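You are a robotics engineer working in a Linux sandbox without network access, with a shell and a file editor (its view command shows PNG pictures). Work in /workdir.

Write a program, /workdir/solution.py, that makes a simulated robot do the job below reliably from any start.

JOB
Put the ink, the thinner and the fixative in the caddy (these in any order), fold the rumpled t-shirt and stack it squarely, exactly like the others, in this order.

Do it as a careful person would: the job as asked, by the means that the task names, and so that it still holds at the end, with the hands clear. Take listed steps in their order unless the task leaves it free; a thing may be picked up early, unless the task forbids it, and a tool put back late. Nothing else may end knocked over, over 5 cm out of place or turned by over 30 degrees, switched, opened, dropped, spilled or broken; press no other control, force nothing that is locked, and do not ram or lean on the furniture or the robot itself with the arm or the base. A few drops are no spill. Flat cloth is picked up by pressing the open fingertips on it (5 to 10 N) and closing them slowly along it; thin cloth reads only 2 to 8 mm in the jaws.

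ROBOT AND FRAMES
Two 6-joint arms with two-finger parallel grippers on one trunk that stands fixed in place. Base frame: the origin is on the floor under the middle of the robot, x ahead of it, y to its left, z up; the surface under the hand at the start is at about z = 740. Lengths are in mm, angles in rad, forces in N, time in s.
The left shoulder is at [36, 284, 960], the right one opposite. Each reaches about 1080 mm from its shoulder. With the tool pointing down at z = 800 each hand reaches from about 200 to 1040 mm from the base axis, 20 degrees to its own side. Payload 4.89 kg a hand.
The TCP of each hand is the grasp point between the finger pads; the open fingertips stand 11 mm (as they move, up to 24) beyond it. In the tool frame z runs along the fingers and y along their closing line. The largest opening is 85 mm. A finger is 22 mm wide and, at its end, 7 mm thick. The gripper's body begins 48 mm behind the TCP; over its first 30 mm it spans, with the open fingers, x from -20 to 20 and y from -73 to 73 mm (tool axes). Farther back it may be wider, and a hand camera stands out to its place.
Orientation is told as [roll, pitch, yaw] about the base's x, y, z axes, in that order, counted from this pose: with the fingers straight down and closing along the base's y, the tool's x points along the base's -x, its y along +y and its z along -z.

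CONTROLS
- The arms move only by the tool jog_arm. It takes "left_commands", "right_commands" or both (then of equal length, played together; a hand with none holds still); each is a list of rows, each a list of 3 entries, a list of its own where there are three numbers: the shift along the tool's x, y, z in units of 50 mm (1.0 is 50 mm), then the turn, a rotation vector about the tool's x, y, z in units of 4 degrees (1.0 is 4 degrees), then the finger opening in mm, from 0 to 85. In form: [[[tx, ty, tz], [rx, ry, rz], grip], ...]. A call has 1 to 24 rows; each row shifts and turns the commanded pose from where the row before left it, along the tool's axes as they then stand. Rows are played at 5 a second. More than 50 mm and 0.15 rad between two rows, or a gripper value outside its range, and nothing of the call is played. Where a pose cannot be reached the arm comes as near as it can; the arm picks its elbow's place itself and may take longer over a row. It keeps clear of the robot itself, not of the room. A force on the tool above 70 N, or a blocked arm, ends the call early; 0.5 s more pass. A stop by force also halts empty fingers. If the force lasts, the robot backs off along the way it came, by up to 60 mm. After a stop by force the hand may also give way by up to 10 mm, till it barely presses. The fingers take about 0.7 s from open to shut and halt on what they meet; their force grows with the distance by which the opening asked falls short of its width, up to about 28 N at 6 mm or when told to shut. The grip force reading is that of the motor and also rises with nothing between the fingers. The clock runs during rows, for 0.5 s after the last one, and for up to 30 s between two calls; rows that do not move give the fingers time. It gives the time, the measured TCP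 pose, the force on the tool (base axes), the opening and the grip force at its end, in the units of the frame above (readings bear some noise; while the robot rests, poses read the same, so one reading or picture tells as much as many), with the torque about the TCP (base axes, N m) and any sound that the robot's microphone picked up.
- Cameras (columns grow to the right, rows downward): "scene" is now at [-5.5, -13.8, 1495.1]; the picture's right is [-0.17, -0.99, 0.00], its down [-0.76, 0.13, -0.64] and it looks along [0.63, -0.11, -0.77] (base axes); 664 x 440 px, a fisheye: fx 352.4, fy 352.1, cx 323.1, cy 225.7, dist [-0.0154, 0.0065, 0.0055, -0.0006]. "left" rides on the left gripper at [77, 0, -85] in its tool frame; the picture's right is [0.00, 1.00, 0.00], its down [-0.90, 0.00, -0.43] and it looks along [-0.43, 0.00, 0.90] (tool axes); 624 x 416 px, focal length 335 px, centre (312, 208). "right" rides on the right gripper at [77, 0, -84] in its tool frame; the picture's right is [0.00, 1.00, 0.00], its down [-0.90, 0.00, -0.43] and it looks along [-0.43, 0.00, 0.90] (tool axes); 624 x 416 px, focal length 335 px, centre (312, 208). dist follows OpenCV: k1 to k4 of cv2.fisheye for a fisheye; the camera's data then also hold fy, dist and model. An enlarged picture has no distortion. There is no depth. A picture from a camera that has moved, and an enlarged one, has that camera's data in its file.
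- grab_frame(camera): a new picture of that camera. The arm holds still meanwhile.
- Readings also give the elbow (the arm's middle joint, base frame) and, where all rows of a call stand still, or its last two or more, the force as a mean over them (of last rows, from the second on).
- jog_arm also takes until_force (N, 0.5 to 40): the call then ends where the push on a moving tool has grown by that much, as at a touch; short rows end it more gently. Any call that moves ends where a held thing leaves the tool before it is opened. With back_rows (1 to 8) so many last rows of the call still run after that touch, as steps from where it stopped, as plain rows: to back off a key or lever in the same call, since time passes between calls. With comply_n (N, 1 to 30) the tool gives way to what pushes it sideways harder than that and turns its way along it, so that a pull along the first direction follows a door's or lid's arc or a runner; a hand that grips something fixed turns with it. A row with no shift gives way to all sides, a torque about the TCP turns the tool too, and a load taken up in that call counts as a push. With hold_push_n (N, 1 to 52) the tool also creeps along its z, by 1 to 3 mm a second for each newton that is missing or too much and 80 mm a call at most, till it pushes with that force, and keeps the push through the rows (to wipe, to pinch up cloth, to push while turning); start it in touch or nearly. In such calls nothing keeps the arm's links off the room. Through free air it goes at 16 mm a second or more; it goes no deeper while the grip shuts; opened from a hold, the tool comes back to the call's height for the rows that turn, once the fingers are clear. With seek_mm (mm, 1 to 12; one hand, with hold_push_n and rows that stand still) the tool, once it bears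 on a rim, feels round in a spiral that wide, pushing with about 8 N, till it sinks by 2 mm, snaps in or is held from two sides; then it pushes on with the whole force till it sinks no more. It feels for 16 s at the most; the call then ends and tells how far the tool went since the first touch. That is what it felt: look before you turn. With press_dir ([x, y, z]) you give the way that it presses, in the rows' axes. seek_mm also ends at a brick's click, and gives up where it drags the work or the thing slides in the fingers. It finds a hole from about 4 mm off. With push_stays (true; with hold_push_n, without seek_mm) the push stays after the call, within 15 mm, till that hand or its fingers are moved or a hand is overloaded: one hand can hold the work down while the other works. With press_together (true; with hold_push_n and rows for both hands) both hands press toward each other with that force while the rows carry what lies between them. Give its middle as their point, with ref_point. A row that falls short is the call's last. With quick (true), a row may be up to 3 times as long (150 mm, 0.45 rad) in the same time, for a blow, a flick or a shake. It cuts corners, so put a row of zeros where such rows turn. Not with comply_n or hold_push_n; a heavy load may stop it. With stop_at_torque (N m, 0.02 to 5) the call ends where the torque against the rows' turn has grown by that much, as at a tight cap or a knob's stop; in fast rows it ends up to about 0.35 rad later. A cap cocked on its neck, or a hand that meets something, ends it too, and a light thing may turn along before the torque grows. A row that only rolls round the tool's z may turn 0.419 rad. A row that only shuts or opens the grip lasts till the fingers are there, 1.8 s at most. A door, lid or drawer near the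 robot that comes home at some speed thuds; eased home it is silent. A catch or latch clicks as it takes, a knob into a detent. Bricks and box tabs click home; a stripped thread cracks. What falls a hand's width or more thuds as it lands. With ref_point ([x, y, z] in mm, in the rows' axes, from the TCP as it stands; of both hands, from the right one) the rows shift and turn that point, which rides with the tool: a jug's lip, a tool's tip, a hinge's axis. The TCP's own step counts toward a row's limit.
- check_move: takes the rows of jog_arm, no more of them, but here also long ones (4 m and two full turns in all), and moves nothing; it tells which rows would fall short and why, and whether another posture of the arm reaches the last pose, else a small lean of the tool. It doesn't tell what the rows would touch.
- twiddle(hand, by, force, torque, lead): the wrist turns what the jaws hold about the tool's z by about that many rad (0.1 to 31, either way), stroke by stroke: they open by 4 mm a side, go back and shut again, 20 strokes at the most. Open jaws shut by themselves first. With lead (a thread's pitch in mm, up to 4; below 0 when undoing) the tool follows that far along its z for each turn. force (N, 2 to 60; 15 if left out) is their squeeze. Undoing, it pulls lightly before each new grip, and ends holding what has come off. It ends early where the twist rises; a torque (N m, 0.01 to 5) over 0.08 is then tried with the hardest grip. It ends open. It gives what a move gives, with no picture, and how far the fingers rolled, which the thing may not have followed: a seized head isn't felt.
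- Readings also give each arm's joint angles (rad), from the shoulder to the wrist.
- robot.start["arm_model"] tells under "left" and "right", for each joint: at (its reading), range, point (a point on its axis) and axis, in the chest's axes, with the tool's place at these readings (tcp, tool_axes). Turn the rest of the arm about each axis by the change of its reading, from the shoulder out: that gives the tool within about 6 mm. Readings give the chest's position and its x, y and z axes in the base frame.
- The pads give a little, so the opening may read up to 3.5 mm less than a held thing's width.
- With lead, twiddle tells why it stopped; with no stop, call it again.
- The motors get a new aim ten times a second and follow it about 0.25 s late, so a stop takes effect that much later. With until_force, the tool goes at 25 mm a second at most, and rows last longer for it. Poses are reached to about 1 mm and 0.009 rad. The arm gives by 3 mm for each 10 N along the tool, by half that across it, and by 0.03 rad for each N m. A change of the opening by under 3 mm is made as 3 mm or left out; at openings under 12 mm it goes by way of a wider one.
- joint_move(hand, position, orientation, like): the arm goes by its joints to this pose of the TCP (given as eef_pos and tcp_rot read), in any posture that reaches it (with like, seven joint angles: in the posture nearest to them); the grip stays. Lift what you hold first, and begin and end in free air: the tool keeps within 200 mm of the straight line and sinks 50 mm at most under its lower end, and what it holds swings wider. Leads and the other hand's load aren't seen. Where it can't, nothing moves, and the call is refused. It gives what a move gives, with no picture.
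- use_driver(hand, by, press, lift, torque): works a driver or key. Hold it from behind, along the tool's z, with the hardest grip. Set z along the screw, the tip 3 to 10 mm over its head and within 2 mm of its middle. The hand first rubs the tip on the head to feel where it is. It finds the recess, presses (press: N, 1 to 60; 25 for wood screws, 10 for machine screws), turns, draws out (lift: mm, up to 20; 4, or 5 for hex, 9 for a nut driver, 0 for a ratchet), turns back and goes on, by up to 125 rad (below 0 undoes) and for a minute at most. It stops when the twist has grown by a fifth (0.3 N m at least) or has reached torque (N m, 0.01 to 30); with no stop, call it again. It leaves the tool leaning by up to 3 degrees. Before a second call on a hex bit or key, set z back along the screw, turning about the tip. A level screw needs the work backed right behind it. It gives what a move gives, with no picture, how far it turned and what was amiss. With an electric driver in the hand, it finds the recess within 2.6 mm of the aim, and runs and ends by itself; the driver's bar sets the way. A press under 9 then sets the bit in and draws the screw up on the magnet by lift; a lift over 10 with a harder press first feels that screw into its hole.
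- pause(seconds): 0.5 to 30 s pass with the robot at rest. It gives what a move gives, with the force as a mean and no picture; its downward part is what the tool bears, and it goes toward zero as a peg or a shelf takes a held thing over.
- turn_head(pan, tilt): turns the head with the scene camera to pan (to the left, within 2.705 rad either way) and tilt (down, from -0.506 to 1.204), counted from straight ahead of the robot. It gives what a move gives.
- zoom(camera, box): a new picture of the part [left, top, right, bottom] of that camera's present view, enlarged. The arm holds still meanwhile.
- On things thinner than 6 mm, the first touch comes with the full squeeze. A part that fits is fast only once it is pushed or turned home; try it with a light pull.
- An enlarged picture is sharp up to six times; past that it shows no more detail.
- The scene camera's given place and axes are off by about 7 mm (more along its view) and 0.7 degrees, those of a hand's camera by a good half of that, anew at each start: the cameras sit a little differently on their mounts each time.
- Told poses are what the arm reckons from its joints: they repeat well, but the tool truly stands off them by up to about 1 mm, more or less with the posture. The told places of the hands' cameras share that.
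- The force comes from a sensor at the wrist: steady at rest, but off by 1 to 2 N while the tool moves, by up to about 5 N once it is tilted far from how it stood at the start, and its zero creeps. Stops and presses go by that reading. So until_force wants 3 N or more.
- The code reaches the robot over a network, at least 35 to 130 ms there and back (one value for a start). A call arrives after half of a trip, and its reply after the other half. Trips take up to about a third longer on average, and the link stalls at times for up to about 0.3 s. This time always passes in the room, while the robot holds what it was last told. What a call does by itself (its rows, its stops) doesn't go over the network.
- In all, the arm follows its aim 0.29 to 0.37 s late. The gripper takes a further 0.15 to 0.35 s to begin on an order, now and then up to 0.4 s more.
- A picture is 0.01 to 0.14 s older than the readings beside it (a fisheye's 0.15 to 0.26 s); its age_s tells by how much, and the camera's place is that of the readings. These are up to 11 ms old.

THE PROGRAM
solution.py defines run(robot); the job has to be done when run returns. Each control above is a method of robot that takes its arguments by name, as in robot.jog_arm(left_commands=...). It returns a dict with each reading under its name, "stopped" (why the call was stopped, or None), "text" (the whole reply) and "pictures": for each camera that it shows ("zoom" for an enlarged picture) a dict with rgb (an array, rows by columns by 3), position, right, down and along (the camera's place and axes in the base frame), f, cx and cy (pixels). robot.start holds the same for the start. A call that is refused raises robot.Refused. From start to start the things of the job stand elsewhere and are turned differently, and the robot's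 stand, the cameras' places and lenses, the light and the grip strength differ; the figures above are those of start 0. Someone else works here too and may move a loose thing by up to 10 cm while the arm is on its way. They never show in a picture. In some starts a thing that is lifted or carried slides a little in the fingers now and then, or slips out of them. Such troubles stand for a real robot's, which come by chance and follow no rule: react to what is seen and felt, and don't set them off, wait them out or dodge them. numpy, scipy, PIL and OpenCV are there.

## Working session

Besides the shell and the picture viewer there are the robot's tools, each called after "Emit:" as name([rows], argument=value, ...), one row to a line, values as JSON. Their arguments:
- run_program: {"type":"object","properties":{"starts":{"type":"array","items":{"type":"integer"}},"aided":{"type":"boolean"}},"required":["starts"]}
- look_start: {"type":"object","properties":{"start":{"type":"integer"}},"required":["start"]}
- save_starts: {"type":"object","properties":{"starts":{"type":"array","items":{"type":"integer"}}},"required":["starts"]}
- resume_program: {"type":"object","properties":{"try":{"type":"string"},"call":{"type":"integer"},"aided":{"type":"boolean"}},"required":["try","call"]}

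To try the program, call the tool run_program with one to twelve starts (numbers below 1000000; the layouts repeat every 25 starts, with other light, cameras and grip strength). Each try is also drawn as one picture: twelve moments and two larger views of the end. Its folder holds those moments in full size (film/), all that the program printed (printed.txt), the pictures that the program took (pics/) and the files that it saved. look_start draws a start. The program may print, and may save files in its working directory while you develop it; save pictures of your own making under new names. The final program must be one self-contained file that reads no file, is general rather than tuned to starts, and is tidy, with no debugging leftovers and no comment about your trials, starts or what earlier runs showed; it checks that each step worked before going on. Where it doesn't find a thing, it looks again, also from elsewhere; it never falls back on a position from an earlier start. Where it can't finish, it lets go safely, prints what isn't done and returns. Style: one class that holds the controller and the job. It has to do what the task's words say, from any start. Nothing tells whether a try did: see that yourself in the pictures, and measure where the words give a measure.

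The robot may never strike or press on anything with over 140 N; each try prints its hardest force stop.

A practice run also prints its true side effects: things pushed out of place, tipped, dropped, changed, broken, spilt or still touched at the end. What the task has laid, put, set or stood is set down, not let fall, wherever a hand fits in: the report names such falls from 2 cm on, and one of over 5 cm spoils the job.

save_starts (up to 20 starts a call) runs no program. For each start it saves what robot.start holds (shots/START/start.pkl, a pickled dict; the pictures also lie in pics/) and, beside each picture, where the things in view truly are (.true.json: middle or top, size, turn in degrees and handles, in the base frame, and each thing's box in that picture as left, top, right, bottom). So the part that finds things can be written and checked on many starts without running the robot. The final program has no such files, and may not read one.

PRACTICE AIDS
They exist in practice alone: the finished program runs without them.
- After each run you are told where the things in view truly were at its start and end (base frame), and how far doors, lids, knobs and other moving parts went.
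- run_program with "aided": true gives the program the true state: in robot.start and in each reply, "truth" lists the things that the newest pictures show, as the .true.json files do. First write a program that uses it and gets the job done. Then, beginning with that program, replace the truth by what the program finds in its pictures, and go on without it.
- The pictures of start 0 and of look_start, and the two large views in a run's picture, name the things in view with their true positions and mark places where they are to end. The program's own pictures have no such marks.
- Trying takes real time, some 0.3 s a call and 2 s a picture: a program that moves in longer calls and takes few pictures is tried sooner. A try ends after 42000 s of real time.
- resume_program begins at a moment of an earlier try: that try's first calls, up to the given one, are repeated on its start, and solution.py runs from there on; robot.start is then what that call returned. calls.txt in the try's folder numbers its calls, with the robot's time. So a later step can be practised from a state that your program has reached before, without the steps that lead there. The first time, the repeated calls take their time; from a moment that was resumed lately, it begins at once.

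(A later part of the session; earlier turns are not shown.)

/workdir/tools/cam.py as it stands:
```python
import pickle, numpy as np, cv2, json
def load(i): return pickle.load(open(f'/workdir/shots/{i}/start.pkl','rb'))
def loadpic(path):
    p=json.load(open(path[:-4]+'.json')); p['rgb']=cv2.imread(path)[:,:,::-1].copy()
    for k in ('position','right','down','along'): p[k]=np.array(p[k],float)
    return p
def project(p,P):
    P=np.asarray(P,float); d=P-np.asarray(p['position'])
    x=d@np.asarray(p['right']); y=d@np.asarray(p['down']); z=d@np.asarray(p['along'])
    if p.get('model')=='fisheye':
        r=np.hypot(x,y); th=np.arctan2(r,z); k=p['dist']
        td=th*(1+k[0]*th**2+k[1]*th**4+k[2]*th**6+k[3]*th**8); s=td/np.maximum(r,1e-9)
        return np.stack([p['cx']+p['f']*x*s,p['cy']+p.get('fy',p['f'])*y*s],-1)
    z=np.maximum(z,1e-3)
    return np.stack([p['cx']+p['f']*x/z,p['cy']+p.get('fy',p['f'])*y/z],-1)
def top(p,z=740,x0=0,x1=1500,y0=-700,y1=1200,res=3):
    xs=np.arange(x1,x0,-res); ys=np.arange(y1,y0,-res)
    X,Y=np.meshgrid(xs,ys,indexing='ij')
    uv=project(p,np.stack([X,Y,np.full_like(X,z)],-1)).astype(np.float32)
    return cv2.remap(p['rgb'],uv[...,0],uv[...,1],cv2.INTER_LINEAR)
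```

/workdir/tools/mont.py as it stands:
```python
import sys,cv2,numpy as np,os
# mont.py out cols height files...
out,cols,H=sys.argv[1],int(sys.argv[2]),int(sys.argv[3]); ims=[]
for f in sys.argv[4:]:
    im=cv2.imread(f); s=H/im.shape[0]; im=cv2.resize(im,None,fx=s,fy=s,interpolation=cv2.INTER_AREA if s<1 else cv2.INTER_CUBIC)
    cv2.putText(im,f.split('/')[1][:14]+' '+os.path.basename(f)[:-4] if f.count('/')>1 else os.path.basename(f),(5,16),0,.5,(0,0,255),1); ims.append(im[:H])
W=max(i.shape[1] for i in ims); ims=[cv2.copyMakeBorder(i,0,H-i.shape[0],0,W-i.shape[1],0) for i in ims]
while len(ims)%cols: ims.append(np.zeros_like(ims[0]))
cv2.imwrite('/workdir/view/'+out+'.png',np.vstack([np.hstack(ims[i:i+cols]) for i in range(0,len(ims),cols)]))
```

Emit:
run_program(starts=[19,44,69,94,119,144,169,194,219,244,269,294], aided=true)

```text
start 19: the program ran to its end; ended at 65 s after 36 calls; force stops 0; side effects: none; picture: runs/007_start19/film.png
truly, at the start (base frame, mm): ink middle [641.0, -100.0, 777.0], turned 89.0 degrees; paint caddy top [695.0, -239.0, 744.0], turned -98.0 degrees; thinner middle [669.0, 26.0, 777.0], turned 145.0 degrees; fixative middle [478.0, 21.0, 777.0], turned 135.0 degrees; painted t-shirt middle [870.0, -181.0, 772.0], its own corners (two of the hem, then the upper outer ends) [[792.0, -167.0, 741.0], [864.0, -175.0, 741.0], [895.0, -288.0, 741.0], [834.0, -93.0, 741.0]], the middle of its top edge [946.0, -222.0, 745.0], 21% lying open; folded white t-shirt middle [392.0, -210.0, 771.0], turned -90.0 degrees; caddy middle [695.0, -239.0, 757.0], turned -98.0 degrees; folded white t-shirt middle [402.0, -208.0, 750.0], turned -93.0 degrees
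truly, at the end (base frame, mm): ink middle [641.0, -100.0, 777.0], turned 89.0 degrees; paint caddy top [695.0, -239.0, 744.0], turned -98.0 degrees; thinner middle [669.0, 26.0, 777.0], turned 145.0 degrees; fixative middle [478.0, 21.0, 777.0], turned 135.0 degrees; painted t-shirt middle [588.0, 309.0, 751.0], its own corners (two of the hem, then the upper outer ends) [[781.0, 338.0, 772.0], [797.0, 278.0, 763.0], [534.0, 313.0, 760.0], [509.0, 255.0, 780.0]], the middle of its top edge [386.0, 301.0, 742.0], 39% lying open; folded white t-shirt middle [392.0, -210.0, 771.0], turned -90.0 degrees; folded white t-shirt middle [402.0, -208.0, 750.0], turned -93.0 degrees; caddy middle [695.0, -239.0, 757.0], turned -98.0 degrees
done 0

start 44: the program ran to its end; ended at 75 s after 36 calls; force stops 0; side effects: none; picture: runs/007_start44/film.png
truly, at the start (base frame, mm): ink middle [641.0, -100.0, 777.0], turned 89.0 degrees; paint caddy top [695.0, -239.0, 744.0], turned -98.0 degrees; thinner middle [669.0, 26.0, 777.0], turned 145.0 degrees; fixative middle [478.0, 21.0, 777.0], turned 135.0 degrees; painted t-shirt middle [870.0, -181.0, 772.0], its own corners (two of the hem, then the upper outer ends) [[792.0, -167.0, 741.0], [864.0, -175.0, 741.0], [895.0, -288.0, 741.0], [834.0, -93.0, 741.0]], the middle of its top edge [946.0, -222.0, 745.0], 21% lying open; caddy middle [695.0, -239.0, 757.0], turned -98.0 degrees; folded white t-shirt middle [392.0, -210.0, 771.0], turned -90.0 degrees; folded white t-shirt middle [402.0, -208.0, 750.0], turned -93.0 degrees
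truly, at the end (base frame, mm): ink middle [641.0, -100.0, 777.0], turned 89.0 degrees; paint caddy top [695.0, -239.0, 744.0], turned -98.0 degrees; thinner middle [669.0, 26.0, 777.0], turned 145.0 degrees; fixative middle [478.0, 21.0, 777.0], turned 135.0 degrees; painted t-shirt middle [588.0, 317.0, 750.0], its own corners (two of the hem, then the upper outer ends) [[779.0, 313.0, 752.0], [799.0, 278.0, 764.0], [514.0, 334.0, 757.0], [519.0, 303.0, 773.0]], the middle of its top edge [386.0, 313.0, 742.0], 41% lying open; folded white t-shirt middle [392.0, -210.0, 771.0], turned -90.0 degrees; folded white t-shirt middle [402.0, -208.0, 750.0], turned -93.0 degrees; caddy middle [695.0, -239.0, 757.0], turned -98.0 degrees
done 1

start 69: the program ran to its end; ended at 65 s after 36 calls; force stops 0; side effects: none; picture: runs/007_start69/film.png
truly, at the start (base frame, mm): ink middle [641.0, -100.0, 777.0], turned 89.0 degrees; paint caddy top [695.0, -239.0, 744.0], turned -98.0 degrees; thinner middle [669.0, 26.0, 777.0], turned 145.0 degrees; fixative middle [478.0, 21.0, 777.0], turned 135.0 degrees; painted t-shirt middle [870.0, -181.0, 772.0], its own corners (two of the hem, then the upper outer ends) [[792.0, -167.0, 741.0], [864.0, -175.0, 741.0], [895.0, -288.0, 741.0], [834.0, -93.0, 741.0]], the middle of its top edge [946.0, -222.0, 745.0], 21% lying open; folded white t-shirt middle [392.0, -210.0, 771.0], turned -90.0 degrees; folded white t-shirt middle [402.0, -208.0, 750.0], turned -93.0 degrees; caddy middle [695.0, -239.0, 757.0], turned -98.0 degrees
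truly, at the end (base frame, mm): ink middle [641.0, -100.0, 777.0], turned 89.0 degrees; paint caddy top [695.0, -239.0, 744.0], turned -98.0 degrees; thinner middle [669.0, 26.0, 777.0], turned 145.0 degrees; fixative middle [478.0, 21.0, 777.0], turned 135.0 degrees; painted t-shirt middle [614.0, 264.0, 753.0], its own corners (two of the hem, then the upper outer ends) [[443.0, 420.0, 749.0], [471.0, 130.0, 742.0], [737.0, 102.0, 746.0], [712.0, 262.0, 777.0]], the middle of its top edge [609.0, 301.0, 742.0], 46% lying open; caddy middle [695.0, -239.0, 757.0], turned -98.0 degrees; folded white t-shirt middle [392.0, -210.0, 771.0], turned -90.0 degrees; folded white t-shirt middle [402.0, -208.0, 750.0], turned -93.0 degrees
done 2

start 94: the program ran to its end; ended at 77 s after 36 calls; force stops 0; side effects: none; picture: runs/007_start94/film.png
truly, at the start (base frame, mm): ink middle [641.0, -100.0, 777.0], turned 89.0 degrees; paint caddy top [695.0, -239.0, 744.0], turned -98.0 degrees; thinner middle [669.0, 26.0, 777.0], turned 145.0 degrees; fixative middle [478.0, 21.0, 777.0], turned 135.0 degrees; painted t-shirt middle [870.0, -181.0, 772.0], its own corners (two of the hem, then the upper outer ends) [[792.0, -167.0, 741.0], [864.0, -175.0, 741.0], [895.0, -288.0, 741.0], [834.0, -93.0, 741.0]], the middle of its top edge [946.0, -222.0, 745.0], 21% lying open; caddy middle [695.0, -239.0, 757.0], turned -98.0 degrees; folded white t-shirt middle [392.0, -210.0, 771.0], turned -90.0 degrees; folded white t-shirt middle [402.0, -208.0, 750.0], turned -93.0 degrees
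truly, at the end (base frame, mm): ink middle [641.0, -100.0, 777.0], turned 89.0 degrees; paint caddy top [695.0, -239.0, 744.0], turned -98.0 degrees; thinner middle [669.0, 26.0, 777.0], turned 145.0 degrees; fixative middle [478.0, 21.0, 777.0], turned 135.0 degrees; painted t-shirt middle [611.0, 271.0, 755.0], its own corners (two of the hem, then the upper outer ends) [[461.0, 434.0, 745.0], [445.0, 139.0, 742.0], [748.0, 169.0, 748.0], [714.0, 258.0, 781.0]], the middle of its top edge [609.0, 303.0, 742.0], 45% lying open; caddy middle [695.0, -239.0, 757.0], turned -98.0 degrees; folded white t-shirt middle [392.0, -210.0, 771.0], turned -90.0 degrees; folded white t-shirt middle [402.0, -208.0, 750.0], turned -93.0 degrees
done 3

start 119: the program ran to its end; ended at 56 s after 33 calls; force stops 0; side effects: shirt is still touched; picture: runs/007_start119/film.png
truly, at the start (base frame, mm): ink middle [641.0, -100.0, 777.0], turned 89.0 degrees; paint caddy top [696.0, -239.0, 744.0], turned -98.0 degrees; thinner middle [669.0, 27.0, 777.0], turned 145.0 degrees; fixative middle [478.0, 21.0, 777.0], turned 135.0 degrees; painted t-shirt middle [870.0, -180.0, 772.0], its own corners (two of the hem, then the upper outer ends) [[792.0, -167.0, 741.0], [864.0, -175.0, 741.0], [896.0, -288.0, 741.0], [834.0, -93.0, 741.0]], the middle of its top edge [946.0, -221.0, 745.0], 21% lying open; caddy middle [696.0, -239.0, 757.0], turned -98.0 degrees; folded white t-shirt middle [392.0, -210.0, 771.0], turned -90.0 degrees; folded white t-shirt middle [402.0, -207.0, 750.0], turned -93.0 degrees
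truly, at the end (base frame, mm): ink middle [641.0, -100.0, 777.0], turned 89.0 degrees; paint caddy top [696.0, -239.0, 744.0], turned -98.0 degrees; thinner middle [669.0, 27.0, 777.0], turned 145.0 degrees; fixative middle [478.0, 21.0, 777.0], turned 135.0 degrees; painted t-shirt middle [490.0, 261.0, 754.0], its own corners (two of the hem, then the upper outer ends) [[507.0, 154.0, 745.0], [715.0, 217.0, 743.0], [434.0, 236.0, 768.0], [363.0, 382.0, 748.0]], the middle of its top edge [384.0, 229.0, 787.0], 39% lying open; folded white t-shirt middle [402.0, -207.0, 750.0], turned -93.0 degrees; folded white t-shirt middle [392.0, -210.0, 771.0], turned -90.0 degrees
done 4

start 144: the program ran to its end; ended at 71 s after 33 calls; force stops 0; side effects: none; picture: runs/007_start144/film.png
truly, at the start (base frame, mm): ink middle [641.0, -100.0, 777.0], turned 89.0 degrees; paint caddy top [696.0, -239.0, 744.0], turned -98.0 degrees; thinner middle [669.0, 27.0, 777.0], turned 145.0 degrees; fixative middle [478.0, 21.0, 777.0], turned 135.0 degrees; painted t-shirt middle [870.0, -180.0, 772.0], its own corners (two of the hem, then the upper outer ends) [[792.0, -167.0, 741.0], [864.0, -175.0, 741.0], [896.0, -288.0, 741.0], [834.0, -93.0, 741.0]], the middle of its top edge [946.0, -221.0, 745.0], 21% lying open; caddy middle [696.0, -239.0, 757.0], turned -98.0 degrees; folded white t-shirt middle [392.0, -210.0, 771.0], turned -90.0 degrees; folded white t-shirt middle [402.0, -207.0, 750.0], turned -93.0 degrees
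truly, at the end (base frame, mm): ink middle [641.0, -100.0, 777.0], turned 89.0 degrees; paint caddy top [696.0, -239.0, 744.0], turned -98.0 degrees; thinner middle [669.0, 27.0, 777.0], turned 145.0 degrees; fixative middle [478.0, 21.0, 777.0], turned 135.0 degrees; painted t-shirt middle [549.0, 265.0, 750.0], its own corners (two of the hem, then the upper outer ends) [[749.0, 294.0, 756.0], [714.0, 128.0, 754.0], [440.0, 238.0, 753.0], [493.0, 313.0, 767.0]], the middle of its top edge [356.0, 293.0, 744.0], 61% lying open; folded white t-shirt middle [392.0, -210.0, 771.0], turned -90.0 degrees; folded white t-shirt middle [402.0, -207.0, 750.0], turned -93.0 degrees; caddy middle [696.0, -239.0, 757.0], turned -98.0 degrees
done 5

start 169: the program ran to its end; ended at 66 s after 35 calls; force stops 0; side effects: none; picture: runs/007_start169/film.png
truly, at the start (base frame, mm): ink middle [641.0, -100.0, 777.0], turned 89.0 degrees; paint caddy top [696.0, -239.0, 744.0], turned -98.0 degrees; thinner middle [669.0, 27.0, 777.0], turned 145.0 degrees; fixative middle [478.0, 21.0, 777.0], turned 135.0 degrees; painted t-shirt middle [870.0, -180.0, 772.0], its own corners (two of the hem, then the upper outer ends) [[792.0, -167.0, 741.0], [864.0, -175.0, 741.0], [896.0, -288.0, 741.0], [834.0, -93.0, 741.0]], the middle of its top edge [946.0, -221.0, 745.0], 21% lying open; caddy middle [696.0, -239.0, 757.0], turned -98.0 degrees
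truly, at the end (base frame, mm): ink middle [641.0, -100.0, 777.0], turned 89.0 degrees; paint caddy top [696.0, -239.0, 744.0], turned -98.0 degrees; thinner middle [669.0, 27.0, 777.0], turned 145.0 degrees; fixative middle [478.0, 21.0, 777.0], turned 135.0 degrees; painted t-shirt middle [583.0, 320.0, 750.0], its own corners (two of the hem, then the upper outer ends) [[777.0, 318.0, 771.0], [797.0, 272.0, 759.0], [514.0, 348.0, 753.0], [483.0, 359.0, 764.0]], the middle of its top edge [385.0, 323.0, 742.0], 51% lying open; folded white t-shirt middle [392.0, -210.0, 771.0], turned -90.0 degrees; folded white t-shirt middle [402.0, -207.0, 750.0], turned -93.0 degrees; caddy middle [696.0, -239.0, 757.0], turned -98.0 degrees
done 6

start 194: the program ran to its end; ended at 73 s after 34 calls; force stops 1, the hardest at 154 N; side effects: shirt is still touched; picture: runs/007_start194/film.png
truly, at the start (base frame, mm): ink middle [641.0, -100.0, 777.0], turned 89.0 degrees; paint caddy top [696.0, -239.0, 744.0], turned -98.0 degrees; thinner middle [669.0, 27.0, 777.0], turned 145.0 degrees; fixative middle [478.0, 21.0, 777.0], turned 135.0 degrees; painted t-shirt middle [870.0, -180.0, 772.0], its own corners (two of the hem, then the upper outer ends) [[792.0, -167.0, 741.0], [864.0, -175.0, 741.0], [896.0, -288.0, 741.0], [834.0, -93.0, 741.0]], the middle of its top edge [946.0, -221.0, 745.0], 21% lying open; caddy middle [696.0, -239.0, 757.0], turned -98.0 degrees; folded white t-shirt middle [392.0, -210.0, 771.0], turned -90.0 degrees; folded white t-shirt middle [402.0, -207.0, 750.0], turned -93.0 degrees
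truly, at the end (base frame, mm): ink middle [641.0, -100.0, 777.0], turned 89.0 degrees; paint caddy top [696.0, -239.0, 744.0], turned -98.0 degrees; thinner middle [669.0, 27.0, 777.0], turned 145.0 degrees; fixative middle [478.0, 21.0, 777.0], turned 135.0 degrees; painted t-shirt middle [584.0, 327.0, 750.0], its own corners (two of the hem, then the upper outer ends) [[794.0, 344.0, 764.0], [795.0, 282.0, 758.0], [510.0, 347.0, 756.0], [473.0, 419.0, 767.0]], the middle of its top edge [393.0, 322.0, 742.0], 52% lying open
done 7

start 219: the program ran to its end; ended at 63 s after 36 calls; force stops 1, the hardest at 91 N; side effects: none; picture: runs/007_start219/film.png
truly, at the start (base frame, mm): ink middle [641.0, -100.0, 777.0], turned 89.0 degrees; paint caddy top [696.0, -239.0, 744.0], turned -98.0 degrees; thinner middle [669.0, 27.0, 777.0], turned 145.0 degrees; fixative middle [478.0, 21.0, 777.0], turned 135.0 degrees; painted t-shirt middle [870.0, -180.0, 772.0], its own corners (two of the hem, then the upper outer ends) [[792.0, -167.0, 741.0], [864.0, -175.0, 741.0], [896.0, -288.0, 741.0], [834.0, -93.0, 741.0]], the middle of its top edge [946.0, -221.0, 745.0], 21% lying open; caddy middle [696.0, -239.0, 757.0], turned -98.0 degrees; folded white t-shirt middle [392.0, -210.0, 771.0], turned -90.0 degrees; folded white t-shirt middle [402.0, -207.0, 750.0], turned -93.0 degrees
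truly, at the end (base frame, mm): ink middle [641.0, -100.0, 777.0], turned 89.0 degrees; paint caddy top [696.0, -239.0, 744.0], turned -98.0 degrees; thinner middle [677.0, 22.0, 777.0], turned 146.0 degrees; fixative middle [478.0, 21.0, 777.0], turned 135.0 degrees; painted t-shirt middle [616.0, 271.0, 749.0], its own corners (two of the hem, then the upper outer ends) [[420.0, 415.0, 758.0], [452.0, 112.0, 742.0], [655.0, 73.0, 743.0], [719.0, 278.0, 758.0]], the middle of its top edge [602.0, 319.0, 742.0], 57% lying open; caddy middle [696.0, -239.0, 757.0], turned -98.0 degrees; folded white t-shirt middle [392.0, -210.0, 771.0], turned -90.0 degrees; folded white t-shirt middle [402.0, -207.0, 750.0], turned -93.0 degrees
done 8

start 244: the program ran to its end; ended at 87 s after 36 calls; force stops 1, the hardest at 152 N; side effects: none; picture: runs/007_start244/film.png
truly, at the start (base frame, mm): ink middle [641.0, -100.0, 777.0], turned 89.0 degrees; paint caddy top [695.0, -239.0, 744.0], turned -98.0 degrees; thinner middle [669.0, 26.0, 777.0], turned 145.0 degrees; fixative middle [478.0, 21.0, 777.0], turned 135.0 degrees; painted t-shirt middle [870.0, -181.0, 772.0], its own corners (two of the hem, then the upper outer ends) [[792.0, -167.0, 741.0], [864.0, -175.0, 741.0], [895.0, -288.0, 741.0], [834.0, -93.0, 741.0]], the middle of its top edge [946.0, -222.0, 745.0], 21% lying open; caddy middle [695.0, -239.0, 757.0], turned -98.0 degrees; folded white t-shirt middle [392.0, -210.0, 771.0], turned -90.0 degrees; folded white t-shirt middle [402.0, -208.0, 750.0], turned -93.0 degrees
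truly, at the end (base frame, mm): ink middle [641.0, -100.0, 777.0], turned 89.0 degrees; paint caddy top [695.0, -239.0, 744.0], turned -98.0 degrees; thinner middle [746.0, -148.0, 755.0], turned 51.0 degrees; fixative middle [478.0, 21.0, 777.0], turned 135.0 degrees; painted t-shirt middle [619.0, 292.0, 753.0], its own corners (two of the hem, then the upper outer ends) [[431.0, 430.0, 751.0], [446.0, 204.0, 757.0], [651.0, 290.0, 761.0], [719.0, 284.0, 754.0]], the middle of its top edge [591.0, 314.0, 742.0], 43% lying open; caddy middle [695.0, -239.0, 757.0], turned -98.0 degrees; folded white t-shirt middle [392.0, -210.0, 771.0], turned -90.0 degrees; folded white t-shirt middle [402.0, -208.0, 750.0], turned -93.0 degrees
done 9

start 269: the program ran to its end; ended at 57 s after 33 calls; force stops 0; side effects: none; picture: runs/007_start269/film.png
truly, at the start (base frame, mm): ink middle [641.0, -100.0, 777.0], turned 89.0 degrees; paint caddy top [695.0, -239.0, 744.0], turned -98.0 degrees; thinner middle [669.0, 26.0, 777.0], turned 145.0 degrees; fixative middle [478.0, 21.0, 777.0], turned 135.0 degrees; painted t-shirt middle [870.0, -181.0, 772.0], its own corners (two of the hem, then the upper outer ends) [[792.0, -167.0, 741.0], [864.0, -175.0, 741.0], [895.0, -288.0, 741.0], [834.0, -93.0, 741.0]], the middle of its top edge [946.0, -222.0, 745.0], 21% lying open; folded white t-shirt middle [392.0, -210.0, 771.0], turned -90.0 degrees; folded white t-shirt middle [402.0, -208.0, 750.0], turned -93.0 degrees; caddy middle [695.0, -239.0, 757.0], turned -98.0 degrees
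truly, at the end (base frame, mm): ink middle [641.0, -100.0, 777.0], turned 89.0 degrees; paint caddy top [695.0, -239.0, 744.0], turned -98.0 degrees; thinner middle [669.0, 26.0, 777.0], turned 145.0 degrees; fixative middle [478.0, 21.0, 777.0], turned 135.0 degrees; painted t-shirt middle [485.0, 276.0, 754.0], its own corners (two of the hem, then the upper outer ends) [[496.0, 171.0, 748.0], [713.0, 188.0, 755.0], [410.0, 300.0, 764.0], [355.0, 402.0, 753.0]], the middle of its top edge [351.0, 308.0, 796.0], 38% lying open; folded white t-shirt middle [392.0, -210.0, 771.0], turned -90.0 degrees; folded white t-shirt middle [402.0, -208.0, 750.0], turned -93.0 degrees; caddy middle [695.0, -239.0, 757.0], turned -98.0 degrees
done 10

start 294: the program ran to its end; ended at 78 s after 33 calls; force stops 0; side effects: none; picture: runs/007_start294/film.png
truly, at the start (base frame, mm): ink middle [641.0, -100.0, 777.0], turned 89.0 degrees; paint caddy top [695.0, -239.0, 744.0], turned -98.0 degrees; thinner middle [669.0, 26.0, 777.0], turned 145.0 degrees; fixative middle [478.0, 21.0, 777.0], turned 135.0 degrees; painted t-shirt middle [870.0, -181.0, 772.0], its own corners (two of the hem, then the upper outer ends) [[792.0, -167.0, 741.0], [864.0, -175.0, 741.0], [895.0, -288.0, 741.0], [834.0, -93.0, 741.0]], the middle of its top edge [946.0, -222.0, 745.0], 21% lying open; folded white t-shirt middle [392.0, -210.0, 771.0], turned -90.0 degrees; folded white t-shirt middle [402.0, -208.0, 750.0], turned -93.0 degrees; caddy middle [695.0, -239.0, 757.0], turned -98.0 degrees
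truly, at the end (base frame, mm): ink middle [641.0, -100.0, 777.0], turned 89.0 degrees; paint caddy top [695.0, -239.0, 744.0], turned -98.0 degrees; thinner middle [669.0, 26.0, 777.0], turned 145.0 degrees; fixative middle [478.0, 21.0, 777.0], turned 135.0 degrees; painted t-shirt middle [561.0, 273.0, 750.0], its own corners (two of the hem, then the upper outer ends) [[764.0, 254.0, 756.0], [715.0, 104.0, 744.0], [417.0, 258.0, 766.0], [481.0, 395.0, 759.0]], the middle of its top edge [393.0, 325.0, 742.0], 67% lying open; folded white t-shirt middle [392.0, -210.0, 771.0], turned -90.0 degrees; folded white t-shirt middle [402.0, -208.0, 750.0], turned -93.0 degrees; caddy middle [695.0, -239.0, 757.0], turned -98.0 degrees
done 11
```

```bash
cd /workdir; ls runs; ls runs/*start19
```

```text
003_start2
004_start0
005_start0
005_start1
005_start22
005_start6
007_start119
007_start144
007_start169
007_start19
007_start194
007_start219
007_start244
007_start269
007_start294
007_start44
007_start69
007_start94
calls.txt
film
film.png
log.txt
pics
printed.txt
solution.py
```

```bash
cd /workdir; for s in 194 244 219 119; do echo == $s; grep -B1 'stop=[^N]' runs/007_start$s/log.txt | cut -c1-520; done; echo; sed 's/stop=None//' runs/007_start19/log.txt | cut -c1-210 | awk '!/truth/ || ++n%2'; ls runs/007_start19/pics/*zoom.png
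python3 tools/mont.py m 4 440 $(for s in 19 44 169; do ls runs/007_start$s/pics/*zoom.png | sed -n '2p;3p;5p;7p'; done)
```

```text
== 194
[slow] t=67.1 real=1637 stop=None | l [480.2, 422.9, 768.7] F[1.5, -0.2, 5.2] w7.3 g4.2 | r [509.8, 89.7, 766.0] F[-1.1, -0.5, 7.7] w2.3 g27.7
[sleevefold] t=71.3 real=1729 stop=stopped in row 18 (left hand): the force on the tool passed its limit at 154 N (the readings are from after the stop) (hand on the other arm); the commanded pose is now the measured one | l [481.6, 424.2, 771.0] F[-0.4, -1.2, 2.8] w6.8 g3.8 | r [509.8, 340.2, 799.7] F[1.7, 0.0, -3.0] w29.9 g0.1
== 244
[over] t=59.9 real=1170 stop=None | l [716.6, 523.0, 860.5] F[0.2, 0.2, -0.5] w36.0 g0.0 | r [650.6, 63.4, 859.7] F[0.3, -0.4, 0.2] w36.0 g0.1
[down] t=61.2 real=1185 stop=stopped in row 3 (right hand): the force on the tool passed its limit at 152 N (the readings are from after the stop); the commanded pose is now the measured one | l [719.8, 522.0, 784.4] F[2.2, -0.3, -0.9] w36.0 g0.0 | r [648.9, 63.2, 764.3] F[-13.8, 7.5, 24.8] w45.9 g6.0
== 219
[down] t=50.1 real=893 stop=None | l [715.9, 520.0, 766.2] F[0.1, -1.4, 3.7] w36.0 g0.5 | r [655.7, 66.1, 787.2] F[-5.1, -1.3, 48.5] w39.2 g8.9
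[quick] t=51.1 real=927 stop=stopped in row 3 (right hand): the force on the tool passed its limit at 91 N (the readings are from after the stop); the commanded pose is now the measured one | l [717.6, 519.3, 767.3] F[-1.3, -1.7, 6.1] w3.6 g24.7 | r [657.8, 65.2, 789.0] F[-1.0, -1.3, 8.5] w29.9 g1.9
== 119

variant 0 0 0 0
[over] t=5.7 real=13  | l [828.9, -50.6, 899.2] F[0.0, 0.3, -0.4] w36.5 g0.1 | r [897.0, -321.0, 899.4] F[-0.8, -0.1, -0.7] w35.5 g0.1
[down] t=7.2 real=42  | l [828.8, -80.6, 764.8] F[-0.2, 0.2, -0.1] w36.5 g0.0 | r [898.2, -291.6, 766.0] F[-0.8, 1.3, 5.6] w36.0 g0.4
[quick] t=9.1 real=160  | l [828.6, -80.2, 765.5] F[-0.2, -0.1, 2.5] w2.8 g42.8 | r [898.3, -290.1, 767.1] F[1.8, 1.3, 8.4] w2.8 g42.9
[lift] t=15.7 real=507  | l [331.5, 531.8, 1132.4] F[0.1, -0.7, -0.6] w2.8 g42.8 | r [331.6, 88.3, 1130.5] F[1.0, 0.6, -0.4] w2.8 g42.3
   truth {'own_corners': [[308.0, 448.0, 809.0], [313.0, 147.0, 824.0], [331.0, 94.0, 1111.0], [331.0, 524.0, 1108.0]], 'neck': [346.0, 301.0, 991.0], 'top_z': 1123.0, 'lies_open': 0.19}
[lay1] t=20.2 real=714  | l [720.5, 532.1, 770.3] F[-0.3, -0.7, -0.1] w2.8 g42.9 | r [721.5, 87.8, 770.6] F[-0.1, 0.4, 0.2] w2.8 g42.8
[open] t=23.2 real=761  | l [722.4, 592.3, 899.7] F[0.3, -0.1, -0.5] w40.0 g0.1 | r [721.3, 27.4, 899.1] F[-0.3, 0.3, -0.2] w40.0 g0.1
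   truth {'own_corners': [[422.0, 450.0, 743.0], [440.0, 131.0, 747.0], [712.0, 88.0, 753.0], [717.0, 524.0, 750.0]], 'neck': [623.0, 302.0, 742.0], 'top_z': 772.0, 'lies_open': 0.68}
hem half 159.75371670167803
[over] t=25.7 real=772  | l [421.7, 449.7, 860.5] F[0.1, 0.0, -0.6] w36.0 g0.0 | r [439.6, 130.7, 860.8] F[0.0, 0.4, 0.0] w36.0 g0.0
[down] t=27.0 real=787  | l [422.0, 449.9, 764.4] F[-0.8, -1.0, 7.9] w36.0 g0.0 | r [440.2, 130.9, 765.0] F[-0.7, -1.2, 3.8] w36.0 g0.3
[quick] t=28.3 real=821  | l [422.6, 450.0, 766.1] F[1.1, 0.4, 6.1] w1.5 g42.5 | r [440.6, 131.5, 766.2] F[1.0, 0.6, 4.9] w1.5 g42.5
[lift2] t=32.6 real=928  | l [310.8, 456.5, 1258.2] F[0.0, 0.4, -0.1] w1.5 g42.7 | r [309.4, 162.7, 1257.7] F[0.5, -0.3, -0.8] w1.5 g43.2
   truth {'own_corners': [[310.0, 454.0, 1234.0], [310.0, 161.0, 1234.0], [293.0, 148.0, 888.0], [283.0, 491.0, 896.0]], 'neck': [285.0, 311.0, 811.0], 'top_z': 1244.0, 'lies_open': 0.17}
[lay2] t=37.0 real=1023  | l [788.2, 454.1, 768.1] F[-1.3, 0.4, 1.4] w1.5 g43.1 | r [789.7, 163.1, 770.2] F[-1.4, 0.5, 1.1] w1.5 g42.1
   truth {'own_corners': [[788.0, 451.0, 744.0], [791.0, 163.0, 748.0], [496.0, 96.0, 748.0], [460.0, 532.0, 743.0]], 'neck': [371.0, 300.0, 742.0], 'top_z': 775.0, 'lies_open': 0.91}
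[hemfold] t=41.6 real=1130  | l [788.1, 454.3, 768.6] F[-0.6, 0.2, 0.3] w1.5 g42.5 | r [699.5, -18.9, 949.6] F[-0.1, -0.1, -0.9] w36.5 g0.0
[hemfold] t=45.7 real=1183  | l [701.4, 641.9, 949.8] F[-0.3, -0.6, -0.4] w35.5 g0.0 | r [699.7, -18.7, 949.5] F[-0.6, 0.2, -0.5] w36.5 g0.0
   truth {'own_corners': [[782.0, 339.0, 770.0], [799.0, 278.0, 757.0], [526.0, 100.0, 754.0], [505.0, 526.0, 745.0]], 'neck': [387.0, 299.0, 742.0], 'top_z': 775.0, 'lies_open': 0.69}
[over] t=47.7 real=1191  | l [505.0, 525.7, 860.5] F[0.4, -0.4, -0.2] w35.5 g0.1 | r [525.9, 99.9, 859.7] F[0.2, -0.3, -0.8] w36.5 g0.1
[down] t=49.0 real=1203  | l [505.0, 525.8, 764.5] F[-1.1, -0.2, 7.0] w35.5 g0.2 | r [525.7, 99.3, 764.1] F[-1.2, -1.3, 6.2] w36.8 g0.4
[quick] t=50.3 real=1235  | l [505.8, 525.7, 765.8] F[1.4, 1.0, 5.8] w2.8 g43.3 | r [526.2, 99.7, 765.5] F[-0.2, -0.3, 5.0] w3.5 g42.7
[sleevefold] t=57.3 real=1422  | l [505.7, 525.6, 765.7] F[0.0, 1.2, 6.3] w2.8 g43.5 | r [549.7, -89.2, 979.3] F[0.0, -0.2, -0.6] w30.5 g0.1
   truth {'own_corners': [[783.0, 342.0, 770.0], [797.0, 278.0, 763.0], [535.0, 341.0, 774.0], [505.0, 524.0, 750.0]], 'neck': [386.0, 301.0, 742.0], 'top_z': 777.0, 'lies_open': 0.55}
[sleevefold] t=64.6 real=1559  | l [548.7, 710.5, 977.0] F[-0.1, -0.1, -0.1] w29.5 g0.1 | r [549.8, -88.8, 979.3] F[0.3, -0.3, -0.6] w30.5 g0.1
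   truth {'own_corners': [[781.0, 338.0, 772.0], [797.0, 278.0, 763.0], [534.0, 313.0, 760.0], [509.0, 255.0, 780.0]], 'neck': [386.0, 301.0, 742.0], 'top_z': 783.0, 'lies_open': 0.39}
runs/007_start19/pics/010_zoom.png
runs/007_start19/pics/015_zoom.png
runs/007_start19/pics/022_zoom.png
runs/007_start19/pics/025_zoom.png
runs/007_start19/pics/030_zoom.png
runs/007_start19/pics/038_zoom.png
runs/007_start19/pics/043_zoom.png
```

View /workdir/view/m.png

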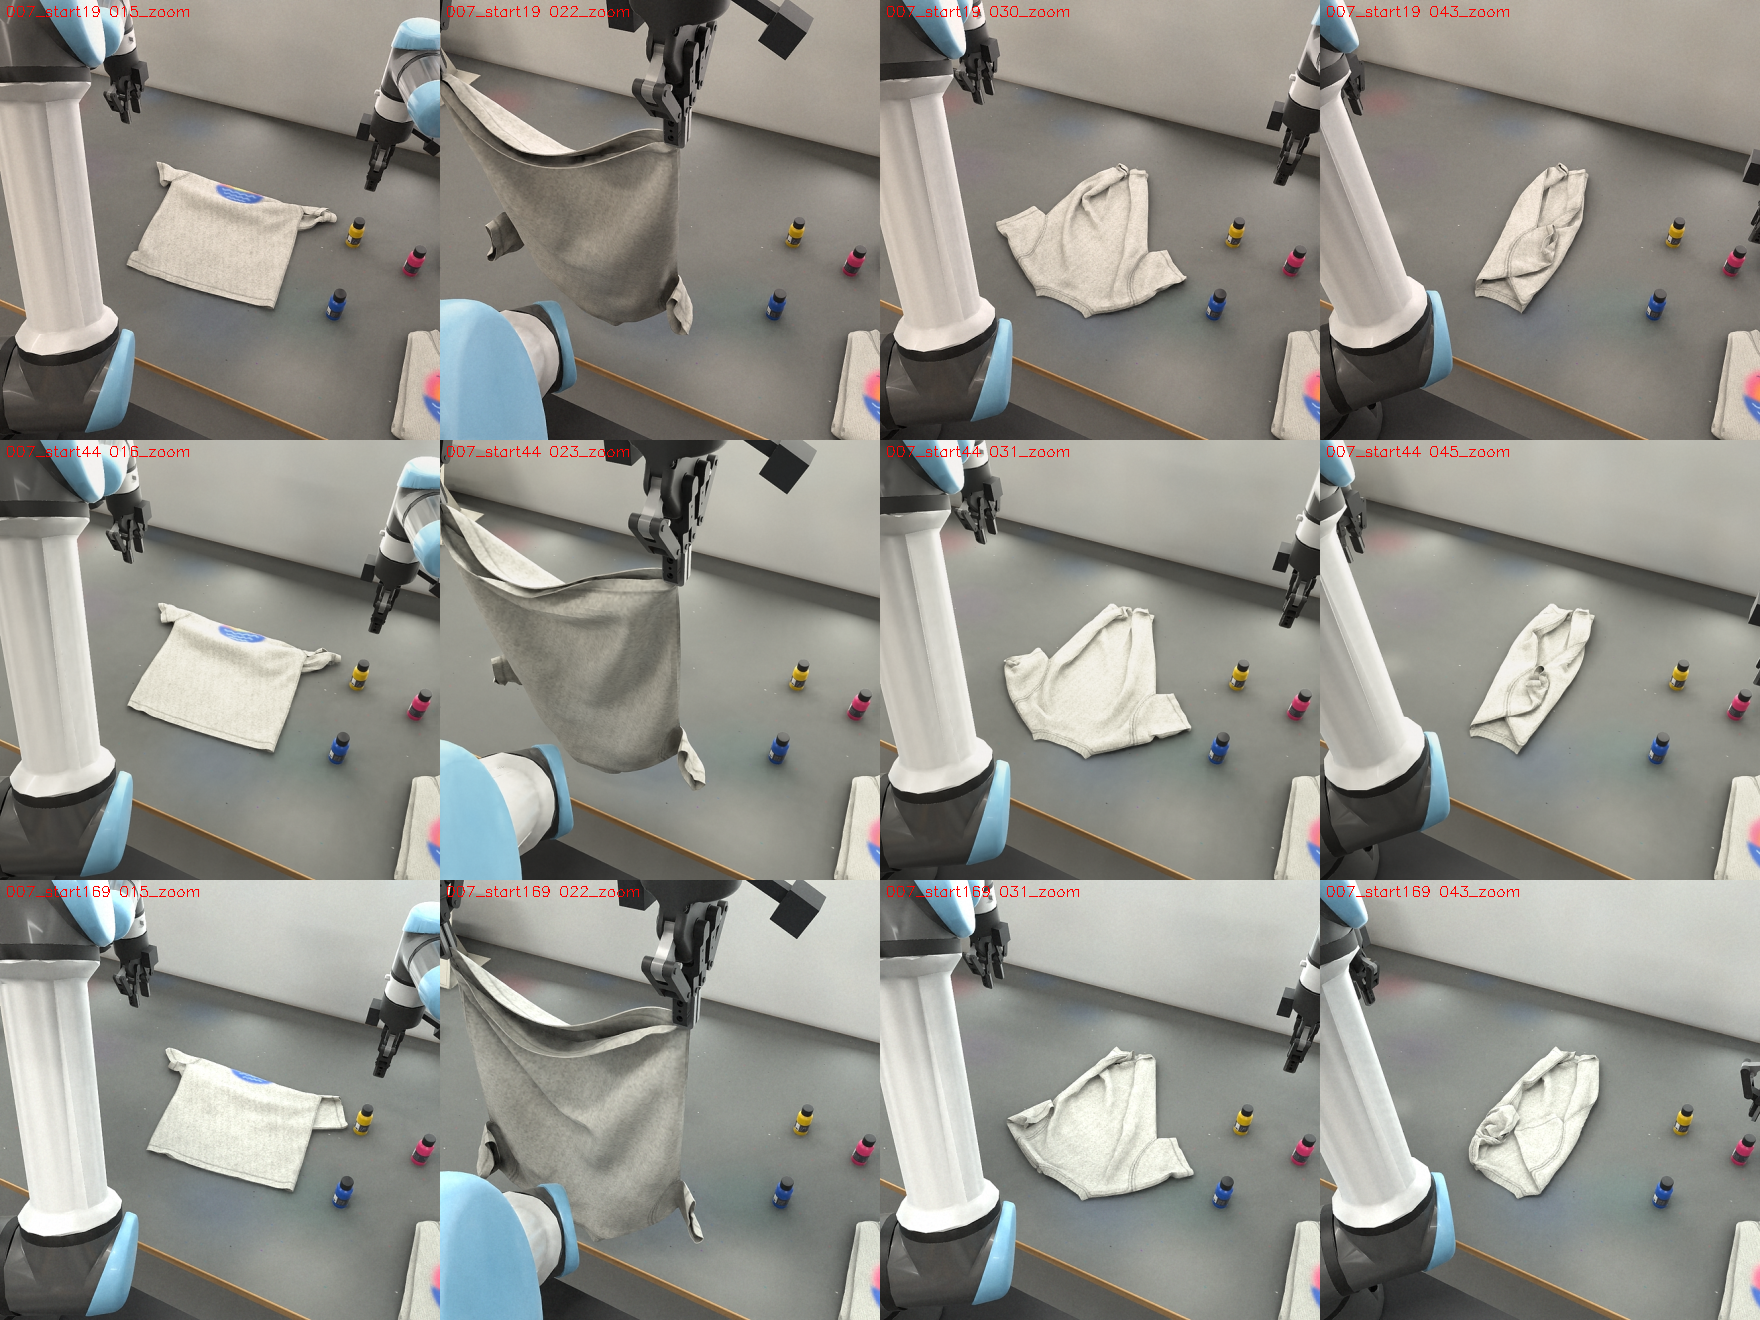

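```bash
cd /workdir; cat > tools/tops.py <<'E'
import sys; sys.path.insert(0,'/workdir/tools')
from cam import *
# tops.py out cols x0,x1,y0,y1,res[,z] files
out,cols=sys.argv[1],int(sys.argv[2]); a=[float(v) for v in sys.argv[3].split(',')]; x0,x1,y0,y1=map(int,a[:4]); res=a[4]; z=a[5] if len(a)>5 else 743
ims=[]
for fn in sys.argv[4:]:
    im=top(loadpic(fn),z,x0,x1,y0,y1,res); f=lambda x,y:(int((y1-y)/res),int((x1-x)/res))
    for g in range(-(-x0//50)*50,x1,50):
        for k in range(-(-y0//50)*50,y1,50): cv2.circle(im,f(g,k),1,(0,255,0),-1)
        if g%100==0: cv2.putText(im,str(g),f(g,y1),0,.35,(255,255,0))
    for k in range(-(-y0//100)*100,y1,100): cv2.putText(im,str(k),f(x0+4,k),0,.35,(255,255,0))
    cv2.putText(im,fn.split('/')[1][9:]+' '+fn.split('/')[-1][:3],(30,14),0,.5,(255,0,0)); ims.append(im)
while len(ims)%cols: ims.append(np.zeros_like(ims[0]))
cv2.imwrite('/workdir/view/'+out+'.png',np.vstack([np.hstack(ims[i:i+cols]) for i in range(0,len(ims),cols)])[:,:,::-1])
E
python3 tools/tops.py m 4 300,860,30,610,1.25 $(for s in 19 44 169 194; do ls runs/007_start$s/pics/*zoom.png | sed -n '4p'; done; for s in 119 144 269 294; do ls runs/007_start$s/pics/*zoom.png | sed -n '5p'; done;  for s in 19 44 169 69; do ls runs/007_start$s/pics/*zoom.png | sed -n '6p'; done); for s in 69 94 119 269; do echo $s; grep -E '^\[(quick|slow|lift2)' runs/007_start$s/log.txt | sed 's/stop=None//' | cut -c1-200; done
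```

```text
69
[quick] t=9.8 real=174  | l [829.3, -80.9, 765.8] F[-0.5, 0.3, 2.9] w3.1 g42.6 | r [898.0, -290.3, 767.3] F[2.4, 0.1, 9.6] w3.1 g43.0
[quick] t=27.9 real=807  | l [402.6, 441.7, 765.7] F[2.3, -0.2, 8.7] w0.0 g33.3 | r [427.4, 128.1, 766.1] F[0.8, -0.1, 5.8] w0.0 g34.8
[lift2] t=32.1 real=849  | l [310.7, 452.5, 1258.2] F[0.0, -0.2, -0.1] w0.0 g33.0 | r [309.9, 163.1, 1257.9] F[0.2, -0.3, -0.5] w0.0 g34.9
[quick] t=53.1 real=996  | l [703.2, 523.0, 765.3] F[-1.2, -0.4, 3.1] w3.1 g42.7 | r [708.7, 89.0, 766.1] F[0.2, -1.0, 3.6] w6.3 g6.0
94
[slow] t=15.2 real=507  | l [829.2, -80.6, 765.0] F[-0.6, 0.1, 4.6] w3.0 g39.2 | r [898.2, -290.7, 767.8] F[3.1, 2.8, 11.0] w6.5 g3.6
[slow] t=35.9 real=1065  | l [401.0, 453.8, 765.8] F[-0.1, 0.4, 7.7] w0.0 g31.5 | r [419.3, 138.3, 766.1] F[2.4, 0.1, 8.6] w0.0 g31.6
[lift2] t=40.9 real=1100  | l [311.1, 454.4, 1257.6] F[0.0, -0.2, 0.4] w0.0 g31.3 | r [310.0, 166.4, 1256.6] F[0.7, 1.0, -0.1] w0.0 g31.2
[slow] t=64.8 real=1294  | l [706.5, 525.5, 765.1] F[-1.2, -1.0, 2.7] w3.4 g38.7 | r [712.1, 88.8, 767.1] F[-0.9, 0.0, 10.6] w3.4 g38.9
119
[quick] t=8.9 real=151  | l [828.8, -79.2, 765.6] F[0.7, -1.4, 3.5] w3.1 g23.1 | r [898.6, -289.8, 767.1] F[0.9, 1.2, 7.9] w3.1 g30.8
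[quick] t=26.6 real=756  | l [408.1, 393.3, 766.1] F[1.3, -0.1, 10.3] w0.0 g23.6 | r [423.2, 185.5, 766.1] F[1.0, 0.0, 6.2] w1.0 g30.5
[lift2] t=31.5 real=863  | l [312.5, 403.0, 1258.1] F[-0.2, -1.0, -0.7] w0.0 g24.1 | r [312.1, 219.2, 1257.8] F[0.3, -0.1, -0.4] w0.7 g30.9
[quick] t=47.5 real=1193  | l [371.7, 282.5, 767.3] F[1.9, -0.1, 14.3] w3.1 g31.2 | r [441.3, 179.3, 771.3] F[8.1, 0.9, 27.9] w5.9 g16.2
269
[quick] t=9.2 real=150  | l [828.8, -81.1, 765.5] F[0.8, 0.3, 2.4] w5.9 g2.3 | r [941.2, -255.6, 766.0] F[-0.2, -0.2, 4.4] w3.3 g10.5
[quick] t=27.1 real=757  | l [419.0, 363.4, 766.0] F[1.9, -0.6, 8.0] w0.0 g16.7 | r [439.6, 161.7, 766.1] F[0.6, -0.4, 7.8] w1.1 g23.0
[lift2] t=31.5 real=860  | l [312.2, 398.5, 1258.0] F[0.3, -0.3, 0.6] w0.0 g16.3 | r [309.7, 222.5, 1256.9] F[0.3, 0.1, 0.6] w1.1 g23.0
[quick] t=45.4 real=1148  | l [355.3, 312.5, 765.9] F[0.1, -0.7, 4.1] w4.4 g6.9 | r [433.3, 214.1, 769.5] F[0.2, -4.6, 25.0] w4.1 g22.7
```

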